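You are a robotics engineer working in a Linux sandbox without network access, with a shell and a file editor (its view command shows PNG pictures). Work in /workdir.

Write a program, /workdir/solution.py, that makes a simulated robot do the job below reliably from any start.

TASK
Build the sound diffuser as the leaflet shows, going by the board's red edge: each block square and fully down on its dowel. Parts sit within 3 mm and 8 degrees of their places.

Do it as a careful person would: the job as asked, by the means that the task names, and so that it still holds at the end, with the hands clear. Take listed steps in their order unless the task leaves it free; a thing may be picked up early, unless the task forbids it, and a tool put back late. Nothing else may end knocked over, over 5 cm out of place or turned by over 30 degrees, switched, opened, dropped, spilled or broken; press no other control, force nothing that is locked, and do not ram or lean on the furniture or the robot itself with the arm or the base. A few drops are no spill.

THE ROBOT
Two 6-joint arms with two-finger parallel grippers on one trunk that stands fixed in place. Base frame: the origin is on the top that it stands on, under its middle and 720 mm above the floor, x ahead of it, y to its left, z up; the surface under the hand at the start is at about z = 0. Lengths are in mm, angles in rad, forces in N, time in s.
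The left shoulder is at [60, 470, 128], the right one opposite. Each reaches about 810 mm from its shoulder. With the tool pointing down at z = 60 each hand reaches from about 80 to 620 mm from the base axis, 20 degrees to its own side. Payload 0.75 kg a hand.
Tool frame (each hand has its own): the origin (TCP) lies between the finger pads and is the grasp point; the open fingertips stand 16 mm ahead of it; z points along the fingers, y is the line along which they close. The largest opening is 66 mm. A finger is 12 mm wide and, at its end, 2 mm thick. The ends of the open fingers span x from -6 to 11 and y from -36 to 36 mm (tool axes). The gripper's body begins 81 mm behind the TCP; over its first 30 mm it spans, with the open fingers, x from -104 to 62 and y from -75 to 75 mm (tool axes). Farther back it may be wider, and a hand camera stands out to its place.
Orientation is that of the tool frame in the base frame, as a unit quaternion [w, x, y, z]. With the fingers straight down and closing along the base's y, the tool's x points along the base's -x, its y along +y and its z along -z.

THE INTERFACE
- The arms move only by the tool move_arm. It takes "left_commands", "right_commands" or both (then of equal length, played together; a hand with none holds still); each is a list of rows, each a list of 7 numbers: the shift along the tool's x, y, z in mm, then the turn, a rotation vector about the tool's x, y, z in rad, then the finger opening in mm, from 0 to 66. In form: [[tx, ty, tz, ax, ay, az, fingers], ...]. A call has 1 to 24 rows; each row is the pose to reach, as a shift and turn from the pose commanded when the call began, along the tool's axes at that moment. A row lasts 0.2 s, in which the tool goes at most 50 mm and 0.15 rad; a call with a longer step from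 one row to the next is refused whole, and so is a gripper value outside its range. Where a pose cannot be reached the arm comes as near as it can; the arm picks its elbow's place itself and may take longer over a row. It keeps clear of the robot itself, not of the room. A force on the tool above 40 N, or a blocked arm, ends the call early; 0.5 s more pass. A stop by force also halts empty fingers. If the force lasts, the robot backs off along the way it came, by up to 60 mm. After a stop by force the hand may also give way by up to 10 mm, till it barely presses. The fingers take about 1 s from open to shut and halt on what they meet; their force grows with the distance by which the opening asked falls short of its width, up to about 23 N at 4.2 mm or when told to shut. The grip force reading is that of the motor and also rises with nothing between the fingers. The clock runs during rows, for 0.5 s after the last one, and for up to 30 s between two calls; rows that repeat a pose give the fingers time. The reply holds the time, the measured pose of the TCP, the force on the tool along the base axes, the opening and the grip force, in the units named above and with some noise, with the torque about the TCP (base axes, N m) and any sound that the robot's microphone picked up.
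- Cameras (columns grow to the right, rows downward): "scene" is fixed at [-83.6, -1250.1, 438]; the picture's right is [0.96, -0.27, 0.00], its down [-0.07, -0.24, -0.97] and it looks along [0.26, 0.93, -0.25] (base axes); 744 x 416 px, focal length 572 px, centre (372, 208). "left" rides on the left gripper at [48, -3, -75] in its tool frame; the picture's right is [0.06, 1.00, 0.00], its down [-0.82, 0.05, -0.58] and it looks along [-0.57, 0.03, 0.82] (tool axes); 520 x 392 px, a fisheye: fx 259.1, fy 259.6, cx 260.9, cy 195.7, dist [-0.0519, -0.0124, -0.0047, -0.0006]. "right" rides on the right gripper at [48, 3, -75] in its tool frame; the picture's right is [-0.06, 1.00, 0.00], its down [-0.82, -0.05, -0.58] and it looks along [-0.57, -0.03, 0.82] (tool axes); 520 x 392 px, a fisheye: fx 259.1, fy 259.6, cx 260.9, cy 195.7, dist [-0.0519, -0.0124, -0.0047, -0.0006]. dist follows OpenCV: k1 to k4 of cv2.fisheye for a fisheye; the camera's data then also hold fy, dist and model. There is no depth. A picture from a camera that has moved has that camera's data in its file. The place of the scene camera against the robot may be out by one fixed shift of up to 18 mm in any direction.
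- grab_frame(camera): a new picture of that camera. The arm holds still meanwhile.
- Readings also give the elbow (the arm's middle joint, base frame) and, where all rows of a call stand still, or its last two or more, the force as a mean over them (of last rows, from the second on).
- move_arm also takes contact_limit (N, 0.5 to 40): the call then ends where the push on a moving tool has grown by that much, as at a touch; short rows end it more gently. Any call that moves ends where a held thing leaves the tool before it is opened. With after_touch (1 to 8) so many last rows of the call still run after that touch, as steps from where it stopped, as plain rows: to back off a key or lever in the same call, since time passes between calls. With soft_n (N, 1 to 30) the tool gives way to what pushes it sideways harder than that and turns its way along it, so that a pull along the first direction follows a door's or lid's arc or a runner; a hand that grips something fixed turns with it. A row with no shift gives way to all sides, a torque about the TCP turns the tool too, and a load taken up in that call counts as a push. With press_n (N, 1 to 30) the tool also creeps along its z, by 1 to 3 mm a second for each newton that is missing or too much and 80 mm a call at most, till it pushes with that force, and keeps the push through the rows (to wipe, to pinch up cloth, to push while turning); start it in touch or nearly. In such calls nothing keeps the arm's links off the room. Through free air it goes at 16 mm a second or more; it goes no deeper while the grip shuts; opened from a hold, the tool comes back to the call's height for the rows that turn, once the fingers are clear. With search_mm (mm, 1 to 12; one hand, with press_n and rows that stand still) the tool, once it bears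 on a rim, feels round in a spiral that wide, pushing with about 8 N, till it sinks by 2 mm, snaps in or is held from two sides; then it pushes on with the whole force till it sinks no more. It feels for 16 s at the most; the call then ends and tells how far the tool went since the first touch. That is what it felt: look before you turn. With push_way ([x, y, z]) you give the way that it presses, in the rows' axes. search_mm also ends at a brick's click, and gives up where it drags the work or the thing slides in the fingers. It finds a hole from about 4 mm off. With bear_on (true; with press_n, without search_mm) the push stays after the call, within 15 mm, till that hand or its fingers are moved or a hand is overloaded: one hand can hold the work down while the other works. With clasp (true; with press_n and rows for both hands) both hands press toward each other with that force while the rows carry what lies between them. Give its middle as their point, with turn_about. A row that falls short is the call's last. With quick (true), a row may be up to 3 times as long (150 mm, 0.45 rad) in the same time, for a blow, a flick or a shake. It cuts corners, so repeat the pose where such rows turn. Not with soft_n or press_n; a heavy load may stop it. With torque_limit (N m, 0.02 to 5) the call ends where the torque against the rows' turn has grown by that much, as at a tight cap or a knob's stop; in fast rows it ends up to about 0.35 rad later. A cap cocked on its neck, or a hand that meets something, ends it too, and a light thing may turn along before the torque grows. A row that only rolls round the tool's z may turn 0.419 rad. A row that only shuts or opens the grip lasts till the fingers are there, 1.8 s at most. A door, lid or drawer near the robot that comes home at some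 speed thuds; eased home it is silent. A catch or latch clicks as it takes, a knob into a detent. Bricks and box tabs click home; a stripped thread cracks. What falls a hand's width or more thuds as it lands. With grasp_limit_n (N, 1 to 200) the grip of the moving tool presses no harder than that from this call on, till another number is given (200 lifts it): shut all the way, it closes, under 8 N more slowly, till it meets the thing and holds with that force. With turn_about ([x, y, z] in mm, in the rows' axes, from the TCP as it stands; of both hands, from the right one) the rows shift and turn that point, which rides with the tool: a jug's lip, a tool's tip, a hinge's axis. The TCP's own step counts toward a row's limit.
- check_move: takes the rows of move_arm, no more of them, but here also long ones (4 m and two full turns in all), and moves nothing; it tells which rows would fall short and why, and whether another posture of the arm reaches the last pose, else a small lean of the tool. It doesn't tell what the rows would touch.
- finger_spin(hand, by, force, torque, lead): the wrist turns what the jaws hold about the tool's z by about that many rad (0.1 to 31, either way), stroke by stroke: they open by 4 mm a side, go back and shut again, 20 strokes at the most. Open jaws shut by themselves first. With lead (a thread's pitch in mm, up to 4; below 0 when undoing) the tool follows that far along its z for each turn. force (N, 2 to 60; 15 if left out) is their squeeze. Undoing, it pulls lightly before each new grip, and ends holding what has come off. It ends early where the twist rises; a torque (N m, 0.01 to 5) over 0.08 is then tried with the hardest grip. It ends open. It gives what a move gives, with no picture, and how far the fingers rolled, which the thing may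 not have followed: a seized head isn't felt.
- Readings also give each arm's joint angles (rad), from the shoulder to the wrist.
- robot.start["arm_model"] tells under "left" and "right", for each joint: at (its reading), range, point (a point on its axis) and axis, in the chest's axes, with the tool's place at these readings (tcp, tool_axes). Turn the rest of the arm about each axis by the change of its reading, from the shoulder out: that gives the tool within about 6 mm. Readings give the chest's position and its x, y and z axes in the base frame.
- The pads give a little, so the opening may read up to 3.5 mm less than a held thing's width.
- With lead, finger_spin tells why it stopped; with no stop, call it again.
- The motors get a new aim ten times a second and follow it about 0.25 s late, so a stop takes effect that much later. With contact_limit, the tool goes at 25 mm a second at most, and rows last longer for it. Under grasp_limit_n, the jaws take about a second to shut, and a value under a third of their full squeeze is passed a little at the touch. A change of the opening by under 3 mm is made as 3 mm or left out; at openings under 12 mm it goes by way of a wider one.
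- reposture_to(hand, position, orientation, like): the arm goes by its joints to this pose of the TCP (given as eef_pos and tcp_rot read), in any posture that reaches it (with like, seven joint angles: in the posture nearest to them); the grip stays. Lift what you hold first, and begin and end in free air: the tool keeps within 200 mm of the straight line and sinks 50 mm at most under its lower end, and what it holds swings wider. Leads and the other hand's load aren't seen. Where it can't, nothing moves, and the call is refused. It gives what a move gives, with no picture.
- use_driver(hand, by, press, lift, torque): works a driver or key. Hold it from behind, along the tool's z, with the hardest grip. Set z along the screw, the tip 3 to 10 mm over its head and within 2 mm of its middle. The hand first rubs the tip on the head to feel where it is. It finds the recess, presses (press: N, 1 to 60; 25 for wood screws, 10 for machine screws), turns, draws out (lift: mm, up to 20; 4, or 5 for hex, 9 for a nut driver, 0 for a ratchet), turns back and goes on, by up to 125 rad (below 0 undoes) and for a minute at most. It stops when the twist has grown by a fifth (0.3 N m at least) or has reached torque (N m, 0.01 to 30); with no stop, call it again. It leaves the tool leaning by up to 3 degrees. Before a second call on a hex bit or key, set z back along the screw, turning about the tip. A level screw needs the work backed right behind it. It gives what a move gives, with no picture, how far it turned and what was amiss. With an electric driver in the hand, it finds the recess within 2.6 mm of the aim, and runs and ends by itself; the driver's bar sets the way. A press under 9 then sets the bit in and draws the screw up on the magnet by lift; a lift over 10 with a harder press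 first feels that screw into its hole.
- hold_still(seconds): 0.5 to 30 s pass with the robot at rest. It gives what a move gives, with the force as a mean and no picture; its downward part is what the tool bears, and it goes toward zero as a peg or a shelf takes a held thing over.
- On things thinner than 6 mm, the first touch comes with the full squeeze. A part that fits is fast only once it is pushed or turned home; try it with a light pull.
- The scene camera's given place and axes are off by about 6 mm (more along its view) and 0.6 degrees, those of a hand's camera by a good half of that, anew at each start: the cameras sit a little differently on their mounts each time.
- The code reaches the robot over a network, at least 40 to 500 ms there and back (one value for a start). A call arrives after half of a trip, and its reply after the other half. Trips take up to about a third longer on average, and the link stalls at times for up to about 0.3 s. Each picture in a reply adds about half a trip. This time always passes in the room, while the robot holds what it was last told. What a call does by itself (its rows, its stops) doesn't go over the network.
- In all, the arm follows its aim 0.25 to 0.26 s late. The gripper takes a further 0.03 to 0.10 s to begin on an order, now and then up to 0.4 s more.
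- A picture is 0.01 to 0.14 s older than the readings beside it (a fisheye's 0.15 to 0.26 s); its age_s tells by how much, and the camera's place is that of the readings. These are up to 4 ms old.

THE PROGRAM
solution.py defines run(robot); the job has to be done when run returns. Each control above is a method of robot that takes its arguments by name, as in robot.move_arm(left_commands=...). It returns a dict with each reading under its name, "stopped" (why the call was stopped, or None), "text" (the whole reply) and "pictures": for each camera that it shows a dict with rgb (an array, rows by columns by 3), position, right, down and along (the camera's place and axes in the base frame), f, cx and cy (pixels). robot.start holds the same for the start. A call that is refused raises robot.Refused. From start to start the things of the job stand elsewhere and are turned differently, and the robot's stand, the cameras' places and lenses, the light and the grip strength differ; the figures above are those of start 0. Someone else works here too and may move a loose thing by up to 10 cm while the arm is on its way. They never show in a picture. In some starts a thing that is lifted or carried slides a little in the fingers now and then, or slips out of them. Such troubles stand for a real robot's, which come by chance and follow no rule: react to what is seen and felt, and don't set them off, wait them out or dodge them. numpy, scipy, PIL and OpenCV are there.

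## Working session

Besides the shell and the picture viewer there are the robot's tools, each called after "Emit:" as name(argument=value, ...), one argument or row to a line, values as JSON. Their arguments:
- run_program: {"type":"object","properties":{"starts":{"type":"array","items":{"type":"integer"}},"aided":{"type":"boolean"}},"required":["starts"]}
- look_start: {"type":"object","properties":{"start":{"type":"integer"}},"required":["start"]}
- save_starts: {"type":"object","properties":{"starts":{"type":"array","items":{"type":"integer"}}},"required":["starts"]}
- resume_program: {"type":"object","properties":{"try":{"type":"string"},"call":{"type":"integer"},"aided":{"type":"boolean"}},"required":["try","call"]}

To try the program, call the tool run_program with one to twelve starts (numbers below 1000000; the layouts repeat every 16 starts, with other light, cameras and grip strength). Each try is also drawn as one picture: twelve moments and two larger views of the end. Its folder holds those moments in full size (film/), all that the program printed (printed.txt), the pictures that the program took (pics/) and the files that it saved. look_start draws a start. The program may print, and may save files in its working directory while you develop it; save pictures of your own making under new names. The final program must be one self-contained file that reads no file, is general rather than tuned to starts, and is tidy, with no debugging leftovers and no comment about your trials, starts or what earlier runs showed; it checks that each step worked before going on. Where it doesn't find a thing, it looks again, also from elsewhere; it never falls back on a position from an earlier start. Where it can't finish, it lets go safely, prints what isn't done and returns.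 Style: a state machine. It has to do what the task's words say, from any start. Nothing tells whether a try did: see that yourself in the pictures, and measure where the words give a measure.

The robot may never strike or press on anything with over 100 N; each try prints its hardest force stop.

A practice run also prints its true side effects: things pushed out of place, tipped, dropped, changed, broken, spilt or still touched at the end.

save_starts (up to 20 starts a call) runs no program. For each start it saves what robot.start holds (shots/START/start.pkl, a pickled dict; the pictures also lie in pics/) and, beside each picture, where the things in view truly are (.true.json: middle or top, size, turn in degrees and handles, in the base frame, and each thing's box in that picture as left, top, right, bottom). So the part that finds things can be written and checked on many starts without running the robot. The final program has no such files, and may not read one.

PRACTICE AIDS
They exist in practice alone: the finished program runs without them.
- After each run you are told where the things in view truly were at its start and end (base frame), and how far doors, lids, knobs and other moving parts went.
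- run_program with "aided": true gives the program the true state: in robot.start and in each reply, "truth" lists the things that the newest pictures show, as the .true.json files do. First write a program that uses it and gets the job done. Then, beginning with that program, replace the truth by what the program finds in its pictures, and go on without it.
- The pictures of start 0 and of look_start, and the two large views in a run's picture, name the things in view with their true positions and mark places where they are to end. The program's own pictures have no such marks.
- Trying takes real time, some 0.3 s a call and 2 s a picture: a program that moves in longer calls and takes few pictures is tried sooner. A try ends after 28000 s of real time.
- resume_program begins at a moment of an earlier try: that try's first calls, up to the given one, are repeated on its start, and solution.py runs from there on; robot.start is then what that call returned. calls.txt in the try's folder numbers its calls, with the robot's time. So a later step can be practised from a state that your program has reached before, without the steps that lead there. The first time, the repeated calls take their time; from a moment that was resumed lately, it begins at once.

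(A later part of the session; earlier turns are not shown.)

```bash
cd /workdir && wc -l src/* && cat src/1_geometry.py src/2_frames.py
```

```text
  108 src/1_geometry.py
  143 src/2_frames.py
   16 src/3_palette.py
  283 src/4_view.py
  181 src/5_arm.py
  186 src/6_finding.py
  189 src/7_scene.py
  177 src/8_planning.py
  294 src/9_states.py
 1577 total
"""Builds the sound diffuser that the leaflet shows.

The hand cameras find the board, the leaflet and the blocks. Every picture also refines
the arms' calibration, so that a held block can be steered onto its dowel by sight.
Lengths are in mm and angles in rad.
"""
import itertools
from collections import Counter, namedtuple

import cv2
import numpy as np
from scipy.optimize import linear_sum_assignment, minimize
from scipy.spatial.transform import Rotation

DEG = np.pi / 180


# ---------------------------------------------------------------- geometry

def rot(vector):
    return cv2.Rodrigues(np.asarray(vector, float))[0]


def rot_vector(R):
    return Rotation.from_matrix(R).as_rotvec()


def rot_y(angle):
    c, s = np.cos(angle), np.sin(angle)
    return np.array([[c, 0, s], [0, 1, 0], [-s, 0, c]])


def rot_z(angle):
    c, s = np.cos(angle), np.sin(angle)
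    return np.array([[c, -s, 0], [s, c, 0], [0, 0, 1]])


def pose(position=(0, 0, 0), R=None):
    T = np.eye(4)
    T[:3, 3] = position
    if R is not None:
        T[:3, :3] = R
    return T


def inverse(T):
    return pose(-T[:3, :3].T @ T[:3, 3], T[:3, :3].T)


def apply(T, points):
    return points @ T[:3, :3].T + T[:3, 3]


def raised(T, height):
    return pose((0, 0, height)) @ T


def grid(*axes):
    """All combinations of the given values, one in each row."""
    return np.stack(np.meshgrid(*axes, indexing="ij"), -1).reshape(-1, len(axes)).astype(float)


def climb(score, steps):
    """The best point of score near zero, and its value; steps are the first strides."""
    simplex = np.r_[np.zeros((1, len(steps))), np.eye(len(steps))]
    best = minimize(lambda x: -score(x * steps), simplex[0], method="Nelder-Mead",
                    options=dict(initial_simplex=simplex, xatol=0.05, fatol=1, maxfev=250))
    return best.x * steps, -best.fun


# ---------------------------------------------------------------- kinematics

UPPER_ARM = np.array([59.55, 0, 300])
FOREARM, HAND_LENGTH = 300, 199.74
JOINT_LOW = np.array([-2.9, -1.7, 0.55, -1.5, 0.35, -2.85])
JOINT_HIGH = np.array([2.9, 1.15, 2.95, 1.5, 2.12, 2.85])


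def forward(q):
    """The tool's pose from the shoulder, and a point and the axis of each joint."""
    waist = rot_z(q[0])
    upper = waist @ rot_y(q[1])
    fore = upper @ rot_y(q[2]) @ rot_z(q[3])
    hand = fore @ rot_y(q[4]) @ rot_z(q[5])
    elbow = upper @ UPPER_ARM
    wrist = elbow + FOREARM * fore[:, 2]
    points = np.array([0 * elbow, 0 * elbow, elbow, wrist, wrist, wrist])
    axes = np.array([waist[:, 2], waist[:, 1], waist[:, 1], fore[:, 2], fore[:, 1], hand[:, 2]])
    return pose(wrist + HAND_LENGTH * hand[:, 2], hand), points, axes


def backward(T):
    """The joint angles for a tool pose given from the shoulder; stretched out if too far."""
    wrist = T[:3, 3] - HAND_LENGTH * T[:3, 2]
    upper, kink = np.linalg.norm(UPPER_ARM), np.arctan2(UPPER_ARM[0], UPPER_ARM[2])
    cosine = np.clip((wrist @ wrist - upper ** 2 - FOREARM ** 2) / (2 * upper * FOREARM), -1, 1)
    bend = np.arccos(cosine)
    waist = np.arctan2(wrist[1], wrist[0])
    shoulder = (np.arctan2(np.hypot(wrist[0], wrist[1]), wrist[2]) - kink
                - np.arctan2(FOREARM * np.sin(bend), upper + FOREARM * cosine))
    M = (rot_z(waist) @ rot_y(shoulder + bend + kink)).T @ T[:3, :3]
    return np.array([waist, shoulder, bend + kink, np.arctan2(M[1, 2], M[0, 2]),
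                     np.arccos(np.clip(M[2, 2], -1, 1)), np.arctan2(M[2, 1], -M[2, 0])])


def tool_pose(position, heading, tilt=0.0):
    """Fingers down and leaning by tilt toward heading; the camera is on the other side."""
    return pose(position, rot_z(heading) @ rot_y(np.pi - tilt))


# ---------------------------------------------------------------- the parts

YELLOW, BLUE, ORANGE, BROWN, RED, FLOOR, GREY, DOWEL, PAPER = range(9)
LOOKS_LIKE = np.array([YELLOW, BLUE, ORANGE, BROWN, RED, FLOOR, GREY, YELLOW, GREY])
NAMES = {YELLOW: "yellow", BLUE: "blue", ORANGE: "orange", BROWN: "brown"}
HEIGHTS = {YELLOW: 30, BLUE: 55, ORANGE: 80, BROWN: 105}
SIDE, PITCH = 38, 40
CELLS = list(itertools.product(range(4), range(5)))  # rows from the red edge, columns from the left
FLOOR_TOP, RIM_TOP, RIM_WIDTH, INNER_X, INNER_Y = 17.8, 25.2, 11.5, 81.35, 101.1
DOWEL_LENGTH, DOWEL_RADIUS = 15.5, 3.85

Box = namedtuple("Box", "kind frame centre half")


def adjoint(T):
    """Takes a small shift and turn from the axes of T to those that T is given in."""
    A = np.zeros((6, 6))
    A[:3, :3] = A[3:, 3:] = T[:3, :3]
    A[:3, 3:] = np.cross(T[:3, 3], T[:3, :3].T).T
    return A


class Frame:
    """A pose that rides on a parent frame and is refined from pictures."""

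    UNITS = [1, 1, 1, DEG, DEG, DEG]

    def __init__(self, local, parent=None):
        self.local, self.parent = local, parent

    def relative(self, q):
        return self.local

    def world(self, q=None):
        """The pose on the table; q stands in for the present joint readings."""
        T = self.relative(q)
        return T if self.parent is None else self.parent.world(q) @ T

    def adjust(self, local, change):
        self.local = local @ pose(change[:3], rot(change[3:]))

    def twists(self, q):
        """How each of the six adjustments moves what rides on this frame."""
        return adjoint(self.world(q))


class Joints(Frame):
    """The six joints of an arm; local holds what their readings are off by."""

    UNITS = [DEG] * 6

    def __init__(self, parent):
        super().__init__(np.zeros(6), parent)
        self.read = np.zeros(6)

    def angles(self, q):
        return (self.read if q is None else q) + self.local

    def relative(self, q):
        return forward(self.angles(q))[0]

    def adjust(self, local, change):
        self.local = local + change

    def twists(self, q):
        _, points, axes = forward(self.angles(q))
        return adjoint(self.parent.world()) @ np.c_[np.cross(points, axes), axes].T


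class Block(Frame):
    """A block; its origin is the mouth of its hole."""

    def __init__(self, kind, local):
        super().__init__(local)
        self.kind, self.height, self.cell = kind, HEIGHTS[kind], None
        self.box = Box(kind, self, (0, 0, self.height / 2), (SIDE / 2, SIDE / 2, self.height / 2))


class Board(Frame):
    """The board; its origin is under its middle and x points away from the red edge."""

    def boxes(self, cells):
        x, y, z = INNER_X + RIM_WIDTH / 2, INNER_Y + RIM_WIDTH / 2, RIM_TOP / 2
        boxes = [Box(FLOOR, self, (0, 0, FLOOR_TOP / 2), (INNER_X, INNER_Y, FLOOR_TOP / 2))]
        for sign, kind in ((-1, RED), (1, GREY)):
            boxes.append(Box(kind, self, (sign * x, 0, z), (RIM_WIDTH / 2, INNER_Y, z)))
            boxes.append(Box(GREY, self, (0, sign * y, z), (INNER_X + RIM_WIDTH, RIM_WIDTH / 2, z)))
        for cell in cells:
            boxes.append(Box(DOWEL, self, raised(self.seat(cell), DOWEL_LENGTH / 2)[:3, 3],
                             (DOWEL_RADIUS, DOWEL_RADIUS, DOWEL_LENGTH / 2)))
        return boxes

    @staticmethod
    def seat(cell):
        return pose(((cell[0] - 1.5) * PITCH, (2 - cell[1]) * PITCH, FLOOR_TOP))


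class Leaflet(Frame):
    """The leaning sheet, from its foot under the plan; x runs up the paper."""

    LEAN, PLAN_MIDDLE, PLAN_SCALE = 57 * DEG, np.array([72.5, 0, 0]), 0.558

    def box(self):
        return Box(PAPER, self, (163, 125, -4), (163, 211, 4))

    @classmethod
    def printed(cls, points):
        """Where the plan shows these points of the board."""
        return points * [cls.PLAN_SCALE, cls.PLAN_SCALE, 0] + cls.PLAN_MIDDLE


class Solids:
    """Boxes at their present places, as arrays."""

    def __init__(self, boxes, q=None):
        poses = {frame: frame.world(q) for frame in {box.frame for box in boxes}}
        T = np.array([poses[box.frame] for box in boxes])
        self.R = T[:, :3, :3]
        self.centre = T[:, :3, 3] + np.einsum("bij,bj->bi", self.R, [box.centre for box in boxes])
        self.half = np.array([box.half for box in boxes], float)
        self.kind = np.array([box.kind for box in boxes])

    def points(self, index, unit):
        """Points on the indexed boxes, from coordinates that run from -1 to 1."""
        return np.einsum("nij,nj->ni", self.R[index], unit * self.half[index]) + self.centre[index]

    def cast(self, origin, rays):
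        """The kind of box that each ray meets first, and how far off. Dowels don't count."""
        solid = self.kind != DOWEL
        start = np.einsum("bi,bij->bj", origin - self.centre[solid], self.R[solid])[:, None]
        slowness = 1 / (rays @ self.R[solid] + 1e-12)
        middle, width = -start * slowness, self.half[solid, None] * np.abs(slowness)
        near, far = (middle - width).max(2), (middle + width).min(2)
        near[(near > far) | (near < 0)] = np.inf
        depth = near.min(0)
        return np.where(np.isfinite(depth), self.kind[solid][near.argmin(0)], GREY), depth

    def gaps(self, points):
        """The least distance from the points to each box; below zero inside."""
        out = np.abs((points - self.centre[:, None]) @ self.R) - self.half[:, None]
        return (np.linalg.norm(np.maximum(out, 0), axis=2) + np.minimum(out.max(2), 0)).min(1)
```

```bash
cd /workdir && cat src/4_view.py src/5_arm.py
```

```text
def colour_features(rgb):
    logs = np.log(np.asarray(rgb, np.float32) + 12)
    return logs @ np.array([[1, 14, 0], [1, -14, 11], [1, 0, -11]], np.float32)


def swatch_features(swatches):
    return colour_features([list(bytes.fromhex(swatch)) for swatch in swatches.split()])


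def colour_table():
    """For each of 64 x 64 x 64 colours, the chance that it is a surface of each kind."""
    levels = ((np.arange(64) + 0.5) / 4) ** 2
    features = colour_features(grid(levels, levels, levels))
    table = np.full((len(features), len(SWATCHES)), 1e-12, np.float32)
    for kind, swatches in SWATCHES.items():
        for swatch in swatch_features(swatches):
            table[:, kind] += np.exp(-np.minimum(((features - swatch) ** 2).sum(1), 60))
    return table / table.sum(1, keepdims=True)


COLOUR_TABLE = colour_table()
FINGER_OUTLINE = np.array([[10, 0, 16], [-3, 0, 16], [10, 3, 16], [30, 0, -47], [30, 24, -47],
                           [30, 30, -65], [30, 0, -65], [-23, 5, -59], [-23, 5, -76],
                           [12, 60, -74], [15, 45, -58], [-23, 40, -76]], float)
EDGE_MIDDLES = np.array([m for m in grid(*[(-1, 0, 1)] * 3) if np.abs(m).sum() == 2])
EDGE_AXES = 1 - np.abs(EDGE_MIDDLES)
BOX_OUTLINE = np.r_[EDGE_MIDDLES, grid(*[(-1, 1)] * 3)]


def colour_index(rgb):
    level = (4 * np.sqrt(np.clip(rgb, 0, 255))).astype(np.int32)
    return level[..., 0] * 4096 + level[..., 1] * 64 + level[..., 2]


def white_of(views):
    """The camera's colour cast, from the lit and nearly grey parts of its pictures."""
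    rgb = np.concatenate([view.raw[:150][view.free[:150]][::7] for view in views]) + 1.0
    low, high = rgb.min(1), rgb.max(1)
    rgb = rgb[(high < 235) & (low > 70) & (low > 0.72 * high)]
    return np.median(rgb / rgb.mean(1, keepdims=True), 0) if len(rgb) else np.ones(3)


class View:
    """A picture of a hand's fisheye camera, with the joint readings that go with it."""

    def __init__(self, picture, arm):
        self.arm = arm
        axes = np.array([picture["right"], picture["down"], picture["along"]]).T
        camera = pose(picture["position"], Rotation.from_matrix(axes).as_matrix())
        self.q = backward(inverse(arm.shoulder) @ camera @ inverse(arm.mount))
        self.focal = np.array([picture["f"], picture["fy"]])
        self.middle = np.array([picture["cx"], picture["cy"]])
        self.distortion = np.r_[np.array(picture["dist"])[::-1], 1]
        self.raw = np.asarray(picture["rgb"])
        self.free = self.unhidden()
        self.develop(arm.white)
        self.place()

    def develop(self, white):
        self.rgb = (self.raw / white).astype(np.float32)
        self.index = colour_index(cv2.GaussianBlur(self.rgb, (0, 0), 0.8))

    def place(self):
        """Takes over the arm's latest calibration."""
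        self.T = self.arm.camera.world(self.q)
        self.origin = self.T[:3, 3]

    def unhidden(self):
        """The pixels that are inside the lens's circle and not on a finger."""
        fingers = np.zeros(self.raw.shape[:2], np.uint8)
        share = np.linspace(0, 1, 7)[:, None, None, None]
        for sign in (1, -1):
            corners = (FINGER_OUTLINE + [0, self.arm.width / 2, 0]) * [1, sign, 1]
            points = (corners * share + corners[:, None] * (1 - share)).reshape(-1, 3)
            pixels = self.pixels(apply(inverse(self.arm.camera.local), points))
            cv2.fillConvexPoly(fingers, cv2.convexHull(pixels.astype(np.int32)), 1)
        lens = cv2.circle(np.zeros_like(fingers), self.middle.astype(int).tolist(), 255, 1, -1)
        lens[[0, -1]] = lens[:, [0, -1]] = 0
        return lens > cv2.dilate(fingers, np.ones((7, 7), np.uint8))

    def pixels(self, points):
        radius = np.hypot(points[..., 0], points[..., 1]) + 1e-9
        angle = np.arctan2(radius, points[..., 2])
        bent = angle * np.polyval(self.distortion, np.minimum(angle, 1.3) ** 2)
        return points[..., :2] * (bent / radius)[..., None] * self.focal + self.middle

    def project(self, points):
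        return self.pixels((points - self.origin) @ self.T[:3, :3])

    def rays(self, pixels):
        flat = (pixels - self.middle) / self.focal
        bent = np.linalg.norm(flat, axis=-1, keepdims=True) + 1e-9
        angles = np.linspace(0, 1.3, 300)
        angle = np.interp(bent, angles * np.polyval(self.distortion, angles ** 2), angles)
        return np.concatenate([flat * np.sin(angle) / bent, np.cos(angle)], -1) @ self.T[:3, :3].T

    def at(self, pixels):
        """Row and column indices for the pixels; outside the picture, those of its border."""
        whole = np.clip(pixels + 0.5, 0, np.array(self.free.shape[::-1]) - 1).astype(int)
        return whole[..., 1], whole[..., 0]

    def colours(self, pixels):
        return cv2.remap(self.rgb, pixels.astype(np.float32), None, cv2.INTER_LINEAR,
                         borderMode=cv2.BORDER_REPLICATE)

    def silhouette(self, block):
        """A mask of the pixels that the block covers."""
        points = apply(block.world(self.q), BOX_OUTLINE * block.box.half + block.box.centre)
        hull = cv2.convexHull((self.project(points) * 16).astype(np.int32))
        mask = np.zeros(self.free.shape, np.uint8)
        ahead = ((points - self.origin) @ self.T[:3, 2]).min() > 0
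        return cv2.fillConvexPoly(mask, hull, 1, shift=4) if ahead else mask

    def clear_of(self, blocks):
        """The free pixels that none of these blocks covers."""
        return self.free & (sum(map(self.silhouette, blocks)) == 0)


Edges = namedtuple("Edges", "box unit normal target weight")


def edge_samples(view, solids):
    """Points on the edges that face the camera: their box, place, direction and share."""
    eye = np.einsum("bi,bij->bj", view.origin - solids.centre, solids.R)
    facing = (eye[:, None] * EDGE_MIDDLES > solids.half[:, None]).any(2)
    sight = EDGE_MIDDLES * solids.half[:, None] - eye[:, None]
    span = np.linalg.norm(np.cross(sight, 2 * EDGE_AXES * solids.half[:, None]), axis=2)
    counts = np.minimum(span / (sight ** 2).sum(2) * view.focal[0] / 5, 50).astype(int)
    counts = (counts * facing * ~np.isin(solids.kind, (DOWEL, PAPER))[:, None]).ravel()
    edge = np.repeat(np.arange(len(counts)), counts)
    along = (np.arange(len(edge)) - (np.cumsum(counts) - counts)[edge] + 1) / (counts[edge] + 1)
    unit = EDGE_MIDDLES[edge % 12] + EDGE_AXES[edge % 12] * (2 * along - 1)[:, None]

    dowels = np.flatnonzero(solids.kind == DOWEL)
    around = np.array([90, 90, -90, -90, 135, 180, -135]) * DEG
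    angle = (np.arctan2(eye[dowels, 1], eye[dowels, 0])[:, None] + around).ravel()
    height = np.tile([0.3, -0.3, 0.3, -0.3, 0.75, 0.75, 0.75], len(dowels))
    return (np.r_[edge // 12, np.repeat(dowels, len(around))],
            np.r_[unit, np.c_[np.cos(angle), np.sin(angle), height]],
            np.r_[EDGE_AXES[edge % 12], np.c_[-np.sin(angle), np.cos(angle), 0 * height]],
            np.r_[1 / (1 + counts[edge] / 6), np.full(len(angle), 0.3)])


def find_edges(view, solids, reach):
    """Looks up to reach pixels across each expected edge for the expected change of colour."""
    box, unit, direction, share = edge_samples(view, solids)
    points = solids.points(box, unit)
    pixels = view.project(points)
    tangent = view.project(solids.points(box, unit + 0.01 * direction)) - pixels
    tangent /= np.linalg.norm(tangent, axis=1, keepdims=True) + 1e-12
    normal = tangent[:, ::-1] * [1, -1]
    use = np.flatnonzero(view.free[view.at(pixels + 3 * normal)]
                         & view.free[view.at(pixels - 3 * normal)])

    across = np.array([-2.5, -0.6, 0, 0.6, 2.5])[:, None, None]
    rays = view.rays(pixels[use] + across * normal[use]).reshape(-1, 3)
    kinds, depth = (a.reshape(5, -1) for a in solids.cast(view.origin, rays))
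    plain = ((depth[2] > np.linalg.norm(points[use] - view.origin, axis=1) - 1.5)
             & (kinds[0] == kinds[1]) & (kinds[3] == kinds[4]))
    dowel = solids.kind[box[use]] == DOWEL
    wider = view.project(solids.points(box[use], unit[use] * [1.2, 1.2, 1]))
    outward = ((wider - pixels[use]) * normal[use]).sum(1) > 0
    before = np.where(dowel & outward, DOWEL, kinds[1])
    after = np.where(dowel & ~outward, DOWEL, kinds[3])
    plain &= np.where(before == after, (before < RED) & (reach <= 3), ~dowel | (reach <= 6))
    use, before, after = use[plain], before[plain], after[plain]
    if not len(use):
        return None

    steps = np.arange(-reach - 4, reach + 5)
    line = pixels[use, None] + steps[:, None] * normal[use, None]
    colours = sum(view.colours(line + a * tangent[use, None]) for a in (-1.5, 0, 1.5)) / 3
    offset, quality = best_step(colours, before, after, any_colour=reach <= 3)
    return Edges(box[use], unit[use], normal[use], pixels[use] + offset[:, None] * normal[use],
                 share[use] * np.clip((quality - 0.18) / 0.32, 0, 1))


def best_step(colours, before, after, any_colour):
    """Where each line of colours turns from one kind to the other, and how clearly."""
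    def shifted(a, by):
        return a[:, 4 + by:a.shape[1] - 4 + by]

    index = colour_index(colours)
    first, second = (COLOUR_TABLE[index, LOOKS_LIKE[kind, None]] for kind in (before, after))
    leaning = (second - first) / (first + second + 0.02)
    turn = np.clip(sum(shifted(leaning, i) - shifted(leaning, -i) for i in (1, 2, 3)) / 6, 0, 1)
    turn = np.maximum(turn, 0.45 * any_colour)
    slope = np.linalg.norm(np.roll(colours, -1, 1) - np.roll(colours, 1, 1), axis=2)
    left, centre, right = (shifted(slope, i) for i in (-1, 0, 1))
    contrast = centre / (shifted(colours, 0).mean(2) + 25)
    quality = turn * contrast / (contrast + 0.12) * (centre >= np.maximum(left, right))
    places = np.arange(quality.shape[1]) - quality.shape[1] // 2
    best = np.arange(len(quality)), (quality * (1 - 0.3 * (places / places[-1]) ** 2)).argmax(1)
    fine = np.clip(0.5 * (left - right) / np.minimum(left - 2 * centre + right, -1e-6), -0.5, 0.5)
    return (places + fine)[best], quality[best]


class Filter:
    """An iterated Kalman filter over the frames, with six numbers for each."""

    def __init__(self):
        self.spans = {}
        self.cov = np.zeros((0, 0))

    def reset(self, frame, sigma, about=None):
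        if frame not in self.spans:
            self.spans[frame] = slice(len(self.cov), len(self.cov) + 6)
            self.cov = np.pad(self.cov, (0, 6))
        self.cov[self.spans[frame]] = 0
        self.cov[:, self.spans[frame]] = 0
        self.loosen(frame, sigma, about)

    def remove(self, frame):
        span = self.spans.pop(frame)
        self.cov = np.delete(np.delete(self.cov, span, 0), span, 1)
        self.spans = {other: slice(6 * i, 6 * i + 6) for i, other in enumerate(self.spans)}

    def save(self):
        return dict(self.spans), self.cov.copy(), [frame.local for frame in self.spans]

    def restore(self, saved, keep_poses=False):
        self.spans, self.cov = dict(saved[0]), saved[1].copy()
        if not keep_poses:
            for frame, local in zip(self.spans, saved[2]):
                frame.local = local

    def loosen(self, frame, sigma, about=None):
        """Adds doubt (mm and degrees) along the frame's axes, or those of the pose about."""
        root = np.diag(np.multiply(sigma, frame.UNITS))
        if about is not None:
            root = adjoint(inverse(frame.world()) @ about) @ root
        self.cov[self.spans[frame], self.spans[frame]] += root @ root.T

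    def motion(self, frame, q):
        """How all the numbers of the filter move this frame."""
        M = np.zeros((6, len(self.cov)))
        while frame is not None:
            if frame in self.spans:
                M[:, self.spans[frame]] = frame.twists(q)
            frame = frame.parent
        return M

    def linearise(self, view, boxes, edges):
        """How far each edge is off in pixels, and how the filter's numbers change that."""
        points = Solids(boxes, view.q).points(edges.box, edges.unit)
        pixels = view.project(points)
        slope = np.stack([((view.project(points + 0.01 * axis) - pixels) * edges.normal).sum(1)
                          for axis in np.eye(3)], 1) * 100
        slope = np.c_[slope, np.cross(points, slope)]
        J = -slope @ self.motion(view.arm.camera, view.q)
        for frame in {boxes[i].frame for i in np.unique(edges.box)}:
            rows = np.array([box.frame is frame for box in boxes])[edges.box]
            J[rows] += slope[rows] @ self.motion(frame, view.q)
        return ((edges.target - pixels) * edges.normal).sum(1), J

    def update(self, view, boxes, reaches):
        """Fits the frames to the edges in the picture, over shorter and shorter reaches.

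        Returns, for each frame, how many of its edge points fit and how many were expected.
        """
        start = {frame: frame.local for frame in self.spans}
        change, cov = np.zeros(len(self.cov)), self.cov
        view.place()
        for reach in reaches:
            edges = find_edges(view, Solids(boxes, view.q), reach)
            if edges is None:
                return Counter(), Counter()
            off, J = self.linearise(view, boxes, edges)
            wanted = off + J @ change
            for scale in (reach / 2, reach / 3):
                weight = edges.weight / (1 + (off / scale) ** 2) ** 2 / 0.3
                cov = np.linalg.solve(np.eye(len(cov)) + self.cov @ (J.T * weight @ J), self.cov)
                change = cov @ (J.T @ (weight * wanted))
                off = wanted - J @ change
            for frame, span in self.spans.items():
                frame.adjust(start[frame], change[span])
            view.place()
        self.cov = (cov + cov.T) / 2
        fits = (np.abs(off) < 1) & (edges.weight > 0)
        return (Counter(boxes[i].frame for i in edges.box[fits]),
                Counter(boxes[i].frame for i in edges.box))


# ---------------------------------------------------------------- the arms

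SAG = np.array([0, 4.5, 3.4, 13, 15, 0]) * 1e-5  # per mm of the hand's lever on each joint
PLAY = np.array([3.8, 12.5, 8, 1.5, 1.5, 4]) * 1e-3  # how far each joint trails its aim
ROW_SHIFT, ROW_TURN = 42, 0.12
WRIST_REACH = 592
SHOULDER_RADIUS = 100  # the hand stays this far from its own shoulder
LEFT_LIMIT = 588  # a wall may stand right beside the left arm's foot
OPEN, SHUT = 56, 0


class Blocked(Exception):
    """A move was stopped or fell short."""


def sag(q):
    T, points, axes = forward(q)
    return SAG * (np.cross(points[3] + 80 * T[:3, 2] - points, [0, 0, -1]) * axes).sum(1)


def follow(q, pull):
    """Where sticky joints come to rest when they are pulled toward these angles."""
    return np.clip(q, pull - PLAY, pull + PLAY)


def difference(now, goal):
    """The shift and turn, along the table's axes, from one pose to the other."""
    return np.r_[goal[:3, 3] - now[:3, 3], rot_vector(goal[:3, :3] @ now[:3, :3].T)]


class Arm:
    """One arm: its calibration, and moves that allow for its soft and sticky joints."""

    def __init__(self, robot, hand):
        self.robot, self.hand = robot, hand
        self.side = 1 if hand == "left" else -1
        self.shoulder = pose((60, 470 * self.side, 128))
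        self.mount = pose((47.9, -2.88 * self.side, -74.9), rot_z(-0.06 * self.side)
                          @ rot_y(-np.arctan2(0.575, 0.8182)) @ rot_z(np.pi / 2))
        self.base = Frame(self.shoulder)
        self.joints = Joints(self.base)
        self.tool = Frame(pose(), self.joints)
        self.camera = Frame(self.mount, self.tool)
        self.white = np.ones(3)
        self.width = self.opening = 66
        self.aim, self.bias = np.zeros(6), np.zeros(6)
        self.force = np.zeros(3)

    def outlook(self, x, y, z, heading, tilt):
        """A tool pose from figures (mm and degrees) that are mirrored for the right arm."""
        return tool_pose((x, y * self.side, z), -heading * self.side * DEG, tilt * DEG)

    def picture(self):
        view = View(self.robot.grab_frame(camera=self.hand)["pictures"][self.hand], self)
        self.joints.read = view.q
        return view

    def note(self, reply):
        R = Rotation.from_quat(np.roll(reply[f"{self.hand}_tcp_rot"], -1)).as_matrix()
        self.joints.read = backward(inverse(self.shoulder) @ pose(reply[f"{self.hand}_eef_pos"], R))
        self.width = reply[f"{self.hand}_grip_width"]
        self.force = np.array(reply[f"{self.hand}_contact_force"])
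        if reply.get("stopped") or any("out of reach" in key for key in reply):
            self.aim = self.joints.read - sag(self.joints.read)
            raise Blocked(reply.get("stopped") or "out of reach")

    def solve(self, T):
        """The joint readings at which the tool truly has this pose."""
        return (backward(inverse(self.base.local) @ T @ inverse(self.tool.local))
                - self.joints.local)

    def elbow_room(self, q):
        """How far the back of the upper arm is from the limit on the left."""
        corner = rot_z(q[0]) @ rot_y(q[1]) @ [-10, 50, 320]
        return LEFT_LIMIT - self.shoulder[1, 3] - corner[1]

    def leaned_into_reach(self, T):
        """The pose with the tool leaning outward if it is too far, and inward if too near."""
        out = T[:3, 3] - self.base.local[:3, 3]
        lean = rot(np.cross(out, [0, 0, 1]) / np.hypot(*out[:2]) * 0.5 * DEG)
        for _ in range(100):
            if np.linalg.norm(out - HAND_LENGTH * T[:3, 2]) > WRIST_REACH:
                T = pose(T[:3, 3], lean @ T[:3, :3])
            elif self.elbow_room(self.solve(T)) < 0:
                T = pose(T[:3, 3], lean.T @ T[:3, :3])
            else:
                break
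        return T

    def reposture(self, T):
        """Goes to the pose by the joints; this also settles what the arm is aiming at."""
        aim = self.solve(self.leaned_into_reach(T))
        T = self.shoulder @ forward(aim)[0]
        signs = [-self.side, 1, 1, -self.side, 1, -self.side]
        reply = self.robot.reposture_to(
            hand=self.hand, position=T[:3, 3].tolist(), like=np.insert(aim * signs, 2, 0).tolist(),
            orientation=np.roll(Rotation.from_matrix(T[:3, :3]).as_quat(), 1).tolist())
        self.aim = aim
        self.note(reply)

    def send(self, aims):
        """Plays these joint aims, one to a row or more, and learns from where the joints end."""
        path, expected = [], self.joints.read
        for last, aim in zip([self.aim, *aims], aims):
            step = np.linalg.norm(difference(forward(last)[0], forward(aim)[0]).reshape(2, 3), axis=1)
            path.extend(np.linspace(last, aim, 2 + int(max(step / (48, 0.14))))[1:])
            expected = follow(expected, aim + sag(aim) + self.bias)
        for first in range(0, len(path), 24):
            part, origin = path[first:first + 24], inverse(forward(self.aim)[0])
            rows = [[*difference(pose(), origin @ forward(aim)[0]).tolist(), self.opening]
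                    for aim in part]
            reply = self.robot.move_arm(**{f"{self.hand}_commands": rows})
            self.aim = part[-1]
            self.note(reply)
        self.bias = np.clip(self.bias + 0.5 * (self.joints.read - expected), -0.012, 0.012)

    def set_fingers(self, opening):
        rows = 2 + int(abs(opening - self.width) / 14)
        self.opening = opening
        self.send([self.aim] * rows)

    def line(self, start, end, shares):
        """Poses along a straight line; the wrist turns the way that its joints allow."""
        first, last = (self.solve(self.leaned_into_reach(T)) for T in (start, end))
        small = np.linalg.norm(difference(start, end)[:2]) < 30 and abs(last[5] - first[5]) < 1
        return [self.leaned_into_reach(pose(
            start[:3, 3] + share * (end - start)[:3, 3],
            rot(share * difference(start, end)[3:]) @ start[:3, :3] if small
            else self.tool.world(first + share * (last - first))[:3, :3])) for share in shares]

    def travel(self, *stations, pace=1.0):
        """Moves the tool straight from pose to pose, easing in and out at each."""
        start, mark, aims = self.tool.world(), self.joints.read, []
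        way = np.clip((self.aim + sag(mark) + self.bias - mark) / PLAY, -1, 1)
        for end in stations:
            rough = self.line(start, end, np.linspace(0, 1, 9))
            steps = np.array([difference(*pair).reshape(2, 3) for pair in zip(rough, rough[1:])])
            rows = (np.linalg.norm(steps, axis=2) / (ROW_SHIFT, ROW_TURN)).max(1).sum() / pace
            ramp = [0.15, 0.45]
            strides = np.r_[ramp, np.ones(max(0, int(np.ceil(rows - 1.3)))), ramp[::-1], 0.06]
            for T in self.line(start, end, np.cumsum(strides) / strides.sum()):
                q = self.solve(T)
                way, mark = np.where(np.abs(q - mark) > 0.002, (np.sign(q - mark), q), (way, mark))
                aims.append(q - sag(q) - self.bias + PLAY * way)
            start = end
        self.send(aims)

    def jacobian(self, frame):
        """How each joint shifts and turns a frame that rides on the tool."""
        return adjoint(pose(-frame.world()[:3, 3])) @ self.joints.twists(None)

    def nudge(self, frame, goal, square=True):
        """A short move that takes a frame riding on the tool to the goal, allowing for play.

        The arm makes small turns coarsely, so it squares the frame only where that is well off.
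        """
        q, wanted = self.joints.read, difference(frame.world(), goal)
        turn = wanted[3:] * (square and np.linalg.norm(wanted[3:]) > 1.2 * DEG)
        to_joints, effect = np.linalg.inv(self.jacobian(self.tool)), self.jacobian(frame)[:3]
        pull = self.aim + sag(q) + self.bias + to_joints[:, 3:] @ turn
        shift = plain = wanted[:3] + np.cross(turn, difference(frame.world(), self.tool.world())[:3])
        for stride in (1.2, 0.4, 0.1):
            tries = shift + grid(range(-7, 8), range(-7, 8), range(-20, 21)) * stride
            miss = (follow(q, pull + tries @ to_joints[:, :3].T) - q) @ effect.T - wanted[:3]
            shift = tries[(miss ** 2 @ [4, 4, 1] + 0.01 * ((tries - plain) ** 2).sum(1)).argmin()]
        T, axes = forward(self.aim)[0], self.base.local[:3, :3]
        rows = 2 + int(np.linalg.norm(shift) / 5)
        shares = (1 - np.cos(np.linspace(0, np.pi, rows + 1)[1:])) / 2
        self.send([backward(pose(T[:3, 3] + share * shift @ axes, rot(share * turn @ axes) @ T[:3, :3]))
                   for share in shares])

    def steer(self, frame, goal, within, height_within=2.0):
        """Nudges till the frame, which rides on the tool, is at the goal."""
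        for _ in range(6):
            off = difference(frame.world(), goal)
            if (np.hypot(*off[:2]) < within and abs(off[2]) < height_within
                    and np.linalg.norm(off[3:]) < 2 * DEG):
                break
            self.nudge(frame, goal)
```

```bash
cd /workdir && cat src/6_finding.py
```

```text
# ---------------------------------------------------------------- finding things

# How the plan's squares look in shade and light.
PRINTED = {
    YELLOW: "412f1a 533c21 906a3a a67f42 ba9650",
    BLUE: "1a1c20 222628 333f49 3d4d63",
    ORANGE: "482414 6a301c 8f4129 af4f2f",
    BROWN: "1e120f 2b1d1a 4b3b37 524039",
}


def find_board(view):
    """The board's pose by its red edge and pale floor, or None."""
    xs, ys, near = np.arange(40, 660, 4), np.arange(-400, 400, 4), np.arange(-144, 145, 4)
    at = view.at(view.project(grid(xs, ys, [22])))
    seen = (COLOUR_TABLE[view.index[at]][:, [RED, FLOOR]] - 0.3) * view.free[at][:, None]
    seen = seen.reshape(len(xs), len(ys), 2).astype(np.float32)
    best, place = 0.15, None
    for yaw in np.arange(0, 360, 4) * DEG:
        x, y, _ = (grid(near, near, [0]) @ rot_z(yaw)).T
        red, floor = np.abs(x + INNER_X + RIM_WIDTH / 2) < 0.7 * RIM_WIDTH, np.abs(x) < INNER_X
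        pattern = np.c_[8 * red, floor] * (np.abs(y) < INNER_Y)[:, None]
        pattern = (pattern / pattern.sum()).reshape(len(near), len(near), 2).astype(np.float32)
        _, score, _, (j, i) = cv2.minMaxLoc(cv2.matchTemplate(seen, pattern, cv2.TM_CCORR))
        if score > best:
            best, place = score, pose((xs[i] - near[0], ys[j] - near[0], 0), rot_z(yaw))
    return place


def find_leaflet(views, blocks):
    """The leaflet, by the dark outline of its plan, or None."""
    along = np.linspace(-0.85, 0.85, 6)
    outward = np.array([[1, 0, 0], [-1, 0, 0], [0, 1, 0], [0, -1, 0]])[:, None]
    unit = outward + outward[..., [1, 0, 2]] * along[:, None]
    outline = Leaflet.printed(unit * [INNER_X + RIM_WIDTH, INNER_Y + RIM_WIDTH, 0])
    lights = [cv2.GaussianBlur(np.log(view.rgb.mean(2) + 12), (0, 0), 1) for view in views]
    masks = [view.clear_of(blocks) for view in views]

    def contrast(feet, R, margin):
        total = count = 0
        for view, light, mask in zip(views, lights, masks):
            paper, ink = (view.at(view.project(feet[:, None, None] + (outline + m * outward) @ R.T))
                          for m in (margin, -margin))
            free = mask[paper] & mask[ink]
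            total += (np.tanh(light[paper] - light[ink]) * free).sum(2)
            count += free.sum(2)
        return np.sort(total / (count + 3), 1) @ [0.25, 0.35, 0.25, 0.15]

    def placed(x):
        return pose((x[0], x[1], 0), rot_z(x[2]) @ rot_y(-Leaflet.LEAN))

    feet, tries = grid(np.arange(440, 600, 6), np.arange(-400, 200, 6), [0]), []
    for yaw in np.arange(-15, 16, 7.5) * DEG:
        scores = contrast(feet, placed((0, 0, yaw))[:3, :3], 6)
        tries.append((scores.max(), *feet[scores.argmax(), :2], yaw))
    rough = np.array(max(tries)[1:])

    def sharpness(change):
        T = placed(rough + change)
        return np.mean([contrast(T[None, :3, 3], T[:3, :3], margin) for margin in (2, 3, 4.5)])

    change, score = climb(sharpness, np.array([4, 4, 4 * DEG]))
    return Leaflet(placed(rough + change)) if score > 0.3 else None


def find_dowels(views, board):
    """The cells where a dowel stands out from the floor on both its sides."""
    points = apply(board.world(), np.array([raised(Board.seat(cell), 10)[:3, 3] for cell in CELLS]))
    votes = np.zeros(len(CELLS))
    for view in views:
        side = np.cross(points - view.origin, [0, 0, 1])
        side *= 2 * DOWEL_RADIUS / np.linalg.norm(side, axis=1, keepdims=True)
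        pixels = view.project(np.stack([points, points - side, points + side], 1))
        features = colour_features(view.colours(pixels))
        contrast = np.linalg.norm(features[:, 1:] - features[:, :1], axis=2).min(1)
        votes += (np.minimum(contrast, 2) - 1) * view.free[view.at(pixels)].all(1)
    return [cell for cell, vote in zip(CELLS, votes) if vote > 0]


def read_plan(views, leaflet, cells, blocks):
    """Which kind of block goes in each of the cells; empty where the pictures leave doubt."""
    def look_of(view, points):
        pixels = view.project(apply(leaflet.world(), Leaflet.printed(points)))
        return (colour_features(np.median(view.colours(pixels), 1)),
                view.clear_of(blocks)[view.at(pixels)].all(1))

    edges = grid(np.array([-1, 1]) * (INNER_X + RIM_WIDTH / 2), range(-80, 81, 20), [0])
    redness = sum((look[0, 1] - look[1, 1]) * seen.all()
                  for look, seen in (look_of(view, edges.reshape(2, -1, 3)) for view in views))
    patch = grid((-9, 0, 9), (-9, 0, 9), [0])
    squares = np.array([Board.seat(cell)[:3, 3] + patch for cell in cells]) * np.sign(redness)
    votes = np.zeros((len(cells), len(PRINTED)))
    for view in views:
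        look, seen = look_of(view, squares)
        likeness = np.array([np.exp(-0.5 * ((look[:, None] - swatch_features(s)) ** 2).sum(2)).sum(1)
                             for s in PRINTED.values()]).T
        votes += likeness / (likeness.sum(1, keepdims=True) + 0.003) * seen[:, None]
    second, first = np.sort(votes, 1)[:, -2:].T
    if not redness or (first < 1.5 * second + 0.7).any():
        return {}
    return {cell: list(PRINTED)[i] for cell, i in zip(cells, votes.argmax(1))}


def in_the_open(view, block, others):
    """The pixels where neither a nearer block nor one of the same colour is in the way."""
    def distance(thing):
        return np.linalg.norm(apply(thing.world(view.q), np.array(thing.box.centre))[:2]
                              - view.origin[:2])

    return view.clear_of(other for other in others if other is not block
                         and (other.kind == block.kind or distance(other) < distance(block)))


def coverage(view, block, others):
    """How many of the block's pixels are in view, and the share of its colour on and round them."""
    free, mask = in_the_open(view, block, others), view.silhouette(block)
    inside = free & (mask > 0)
    around = free & (cv2.dilate(mask, np.ones((13, 13))) > cv2.dilate(mask, np.ones((5, 5))))
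    on, off = (COLOUR_TABLE[view.index[part], block.kind].sum() / (part.sum() + 1)
               for part in (inside, around))
    return inside.sum(), on, off


def match_silhouette(views, block, others, steps, about=None):
    """Shifts and turns the block till it covers its colour best; returns how well it does.

    steps (mm and degrees) are along the block's axes, or those of the pose about.
    """
    maps = [(2 * COLOUR_TABLE[view.index, block.kind] - 1) * in_the_open(view, block, others)
            for view in views]
    area = sum(int(view.silhouette(block).sum()) for view in views) + 1
    steps = np.multiply(steps, Frame.UNITS)
    ways, steps = np.eye(6)[steps > 0], steps[steps > 0]
    start, pivot = block.local, pose() if about is None else inverse(block.world()) @ about

    def score(x):
        change = x @ ways
        block.local = start @ pivot @ pose(change[:3], rot(change[3:])) @ inverse(pivot)
        masks = [view.silhouette(block) for view in views]
        total = sum(cv2.mean(m, mask)[0] * cv2.countNonZero(mask) for m, mask in zip(maps, masks))
        return total - 0.002 * area * np.abs(x / steps).sum()

    return score(climb(score, steps)[0])


def likely_spots(views, kind, known, height):
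    """Places on the table where the views agree on this colour up to this height, best first."""
    xs, ys = np.arange(-40, 690, 5), np.arange(-580, 581, 5)
    hits, looks = np.zeros((2, len(xs) * len(ys)))
    other_kinds = [k for k in HEIGHTS if k != kind]
    for view in views:
        chance = COLOUR_TABLE[view.index, kind]
        counts = view.free * (1 - 0.8 * COLOUR_TABLE[:, other_kinds].sum(1)[view.index])
        for block in known:
            if block.kind == kind:
                counts[view.silhouette(block) > 0] = 0
        ground = grid(xs, ys, [0])
        near = np.linalg.norm(ground - view.origin, axis=1) < 520
        for z in np.linspace(6, height - 6, 4):
            at = view.at(view.project(ground[near] + [0, 0, z]))
            hits[near] += chance[at] * counts[at]
            looks[near] += counts[at]
    hits, looks = (cv2.blur(a.reshape(len(xs), len(ys)), (7, 7)) for a in (hits, looks))
    score = hits / (looks + 1)
    peaks = np.argwhere((score > 0.5) & (score == cv2.dilate(score, np.ones((9, 9)))))
    return [(xs[i], ys[j]) for i, j in sorted(peaks, key=lambda peak: -score[tuple(peak)])]


def examine(views, kind, spot, known):
    """A block of this kind fitted at the spot, and how sure that is, from 0 to 1."""
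    block = Block(kind, pose((*spot, 0)))

    def size(view):
        mask = view.silhouette(block) > 0
        return (mask & view.free).sum() ** 2 / (mask.sum() + 1)

    views = sorted(views, key=size)[-3:]
    fits = []
    for yaw in (0, 45 * DEG):
        block.local = pose((*spot, 0), rot_z(yaw))
        fits.append((match_silhouette(views, block, known, (4, 4, 0, 0, 0, 15)), block.local))
    block.local = max(fits, key=lambda fit: fit[0])[1]
    area, on, off = np.array([coverage(view, block, known) for view in views]).T
    return block, area @ (on - off) / (area.sum() + 100)
```

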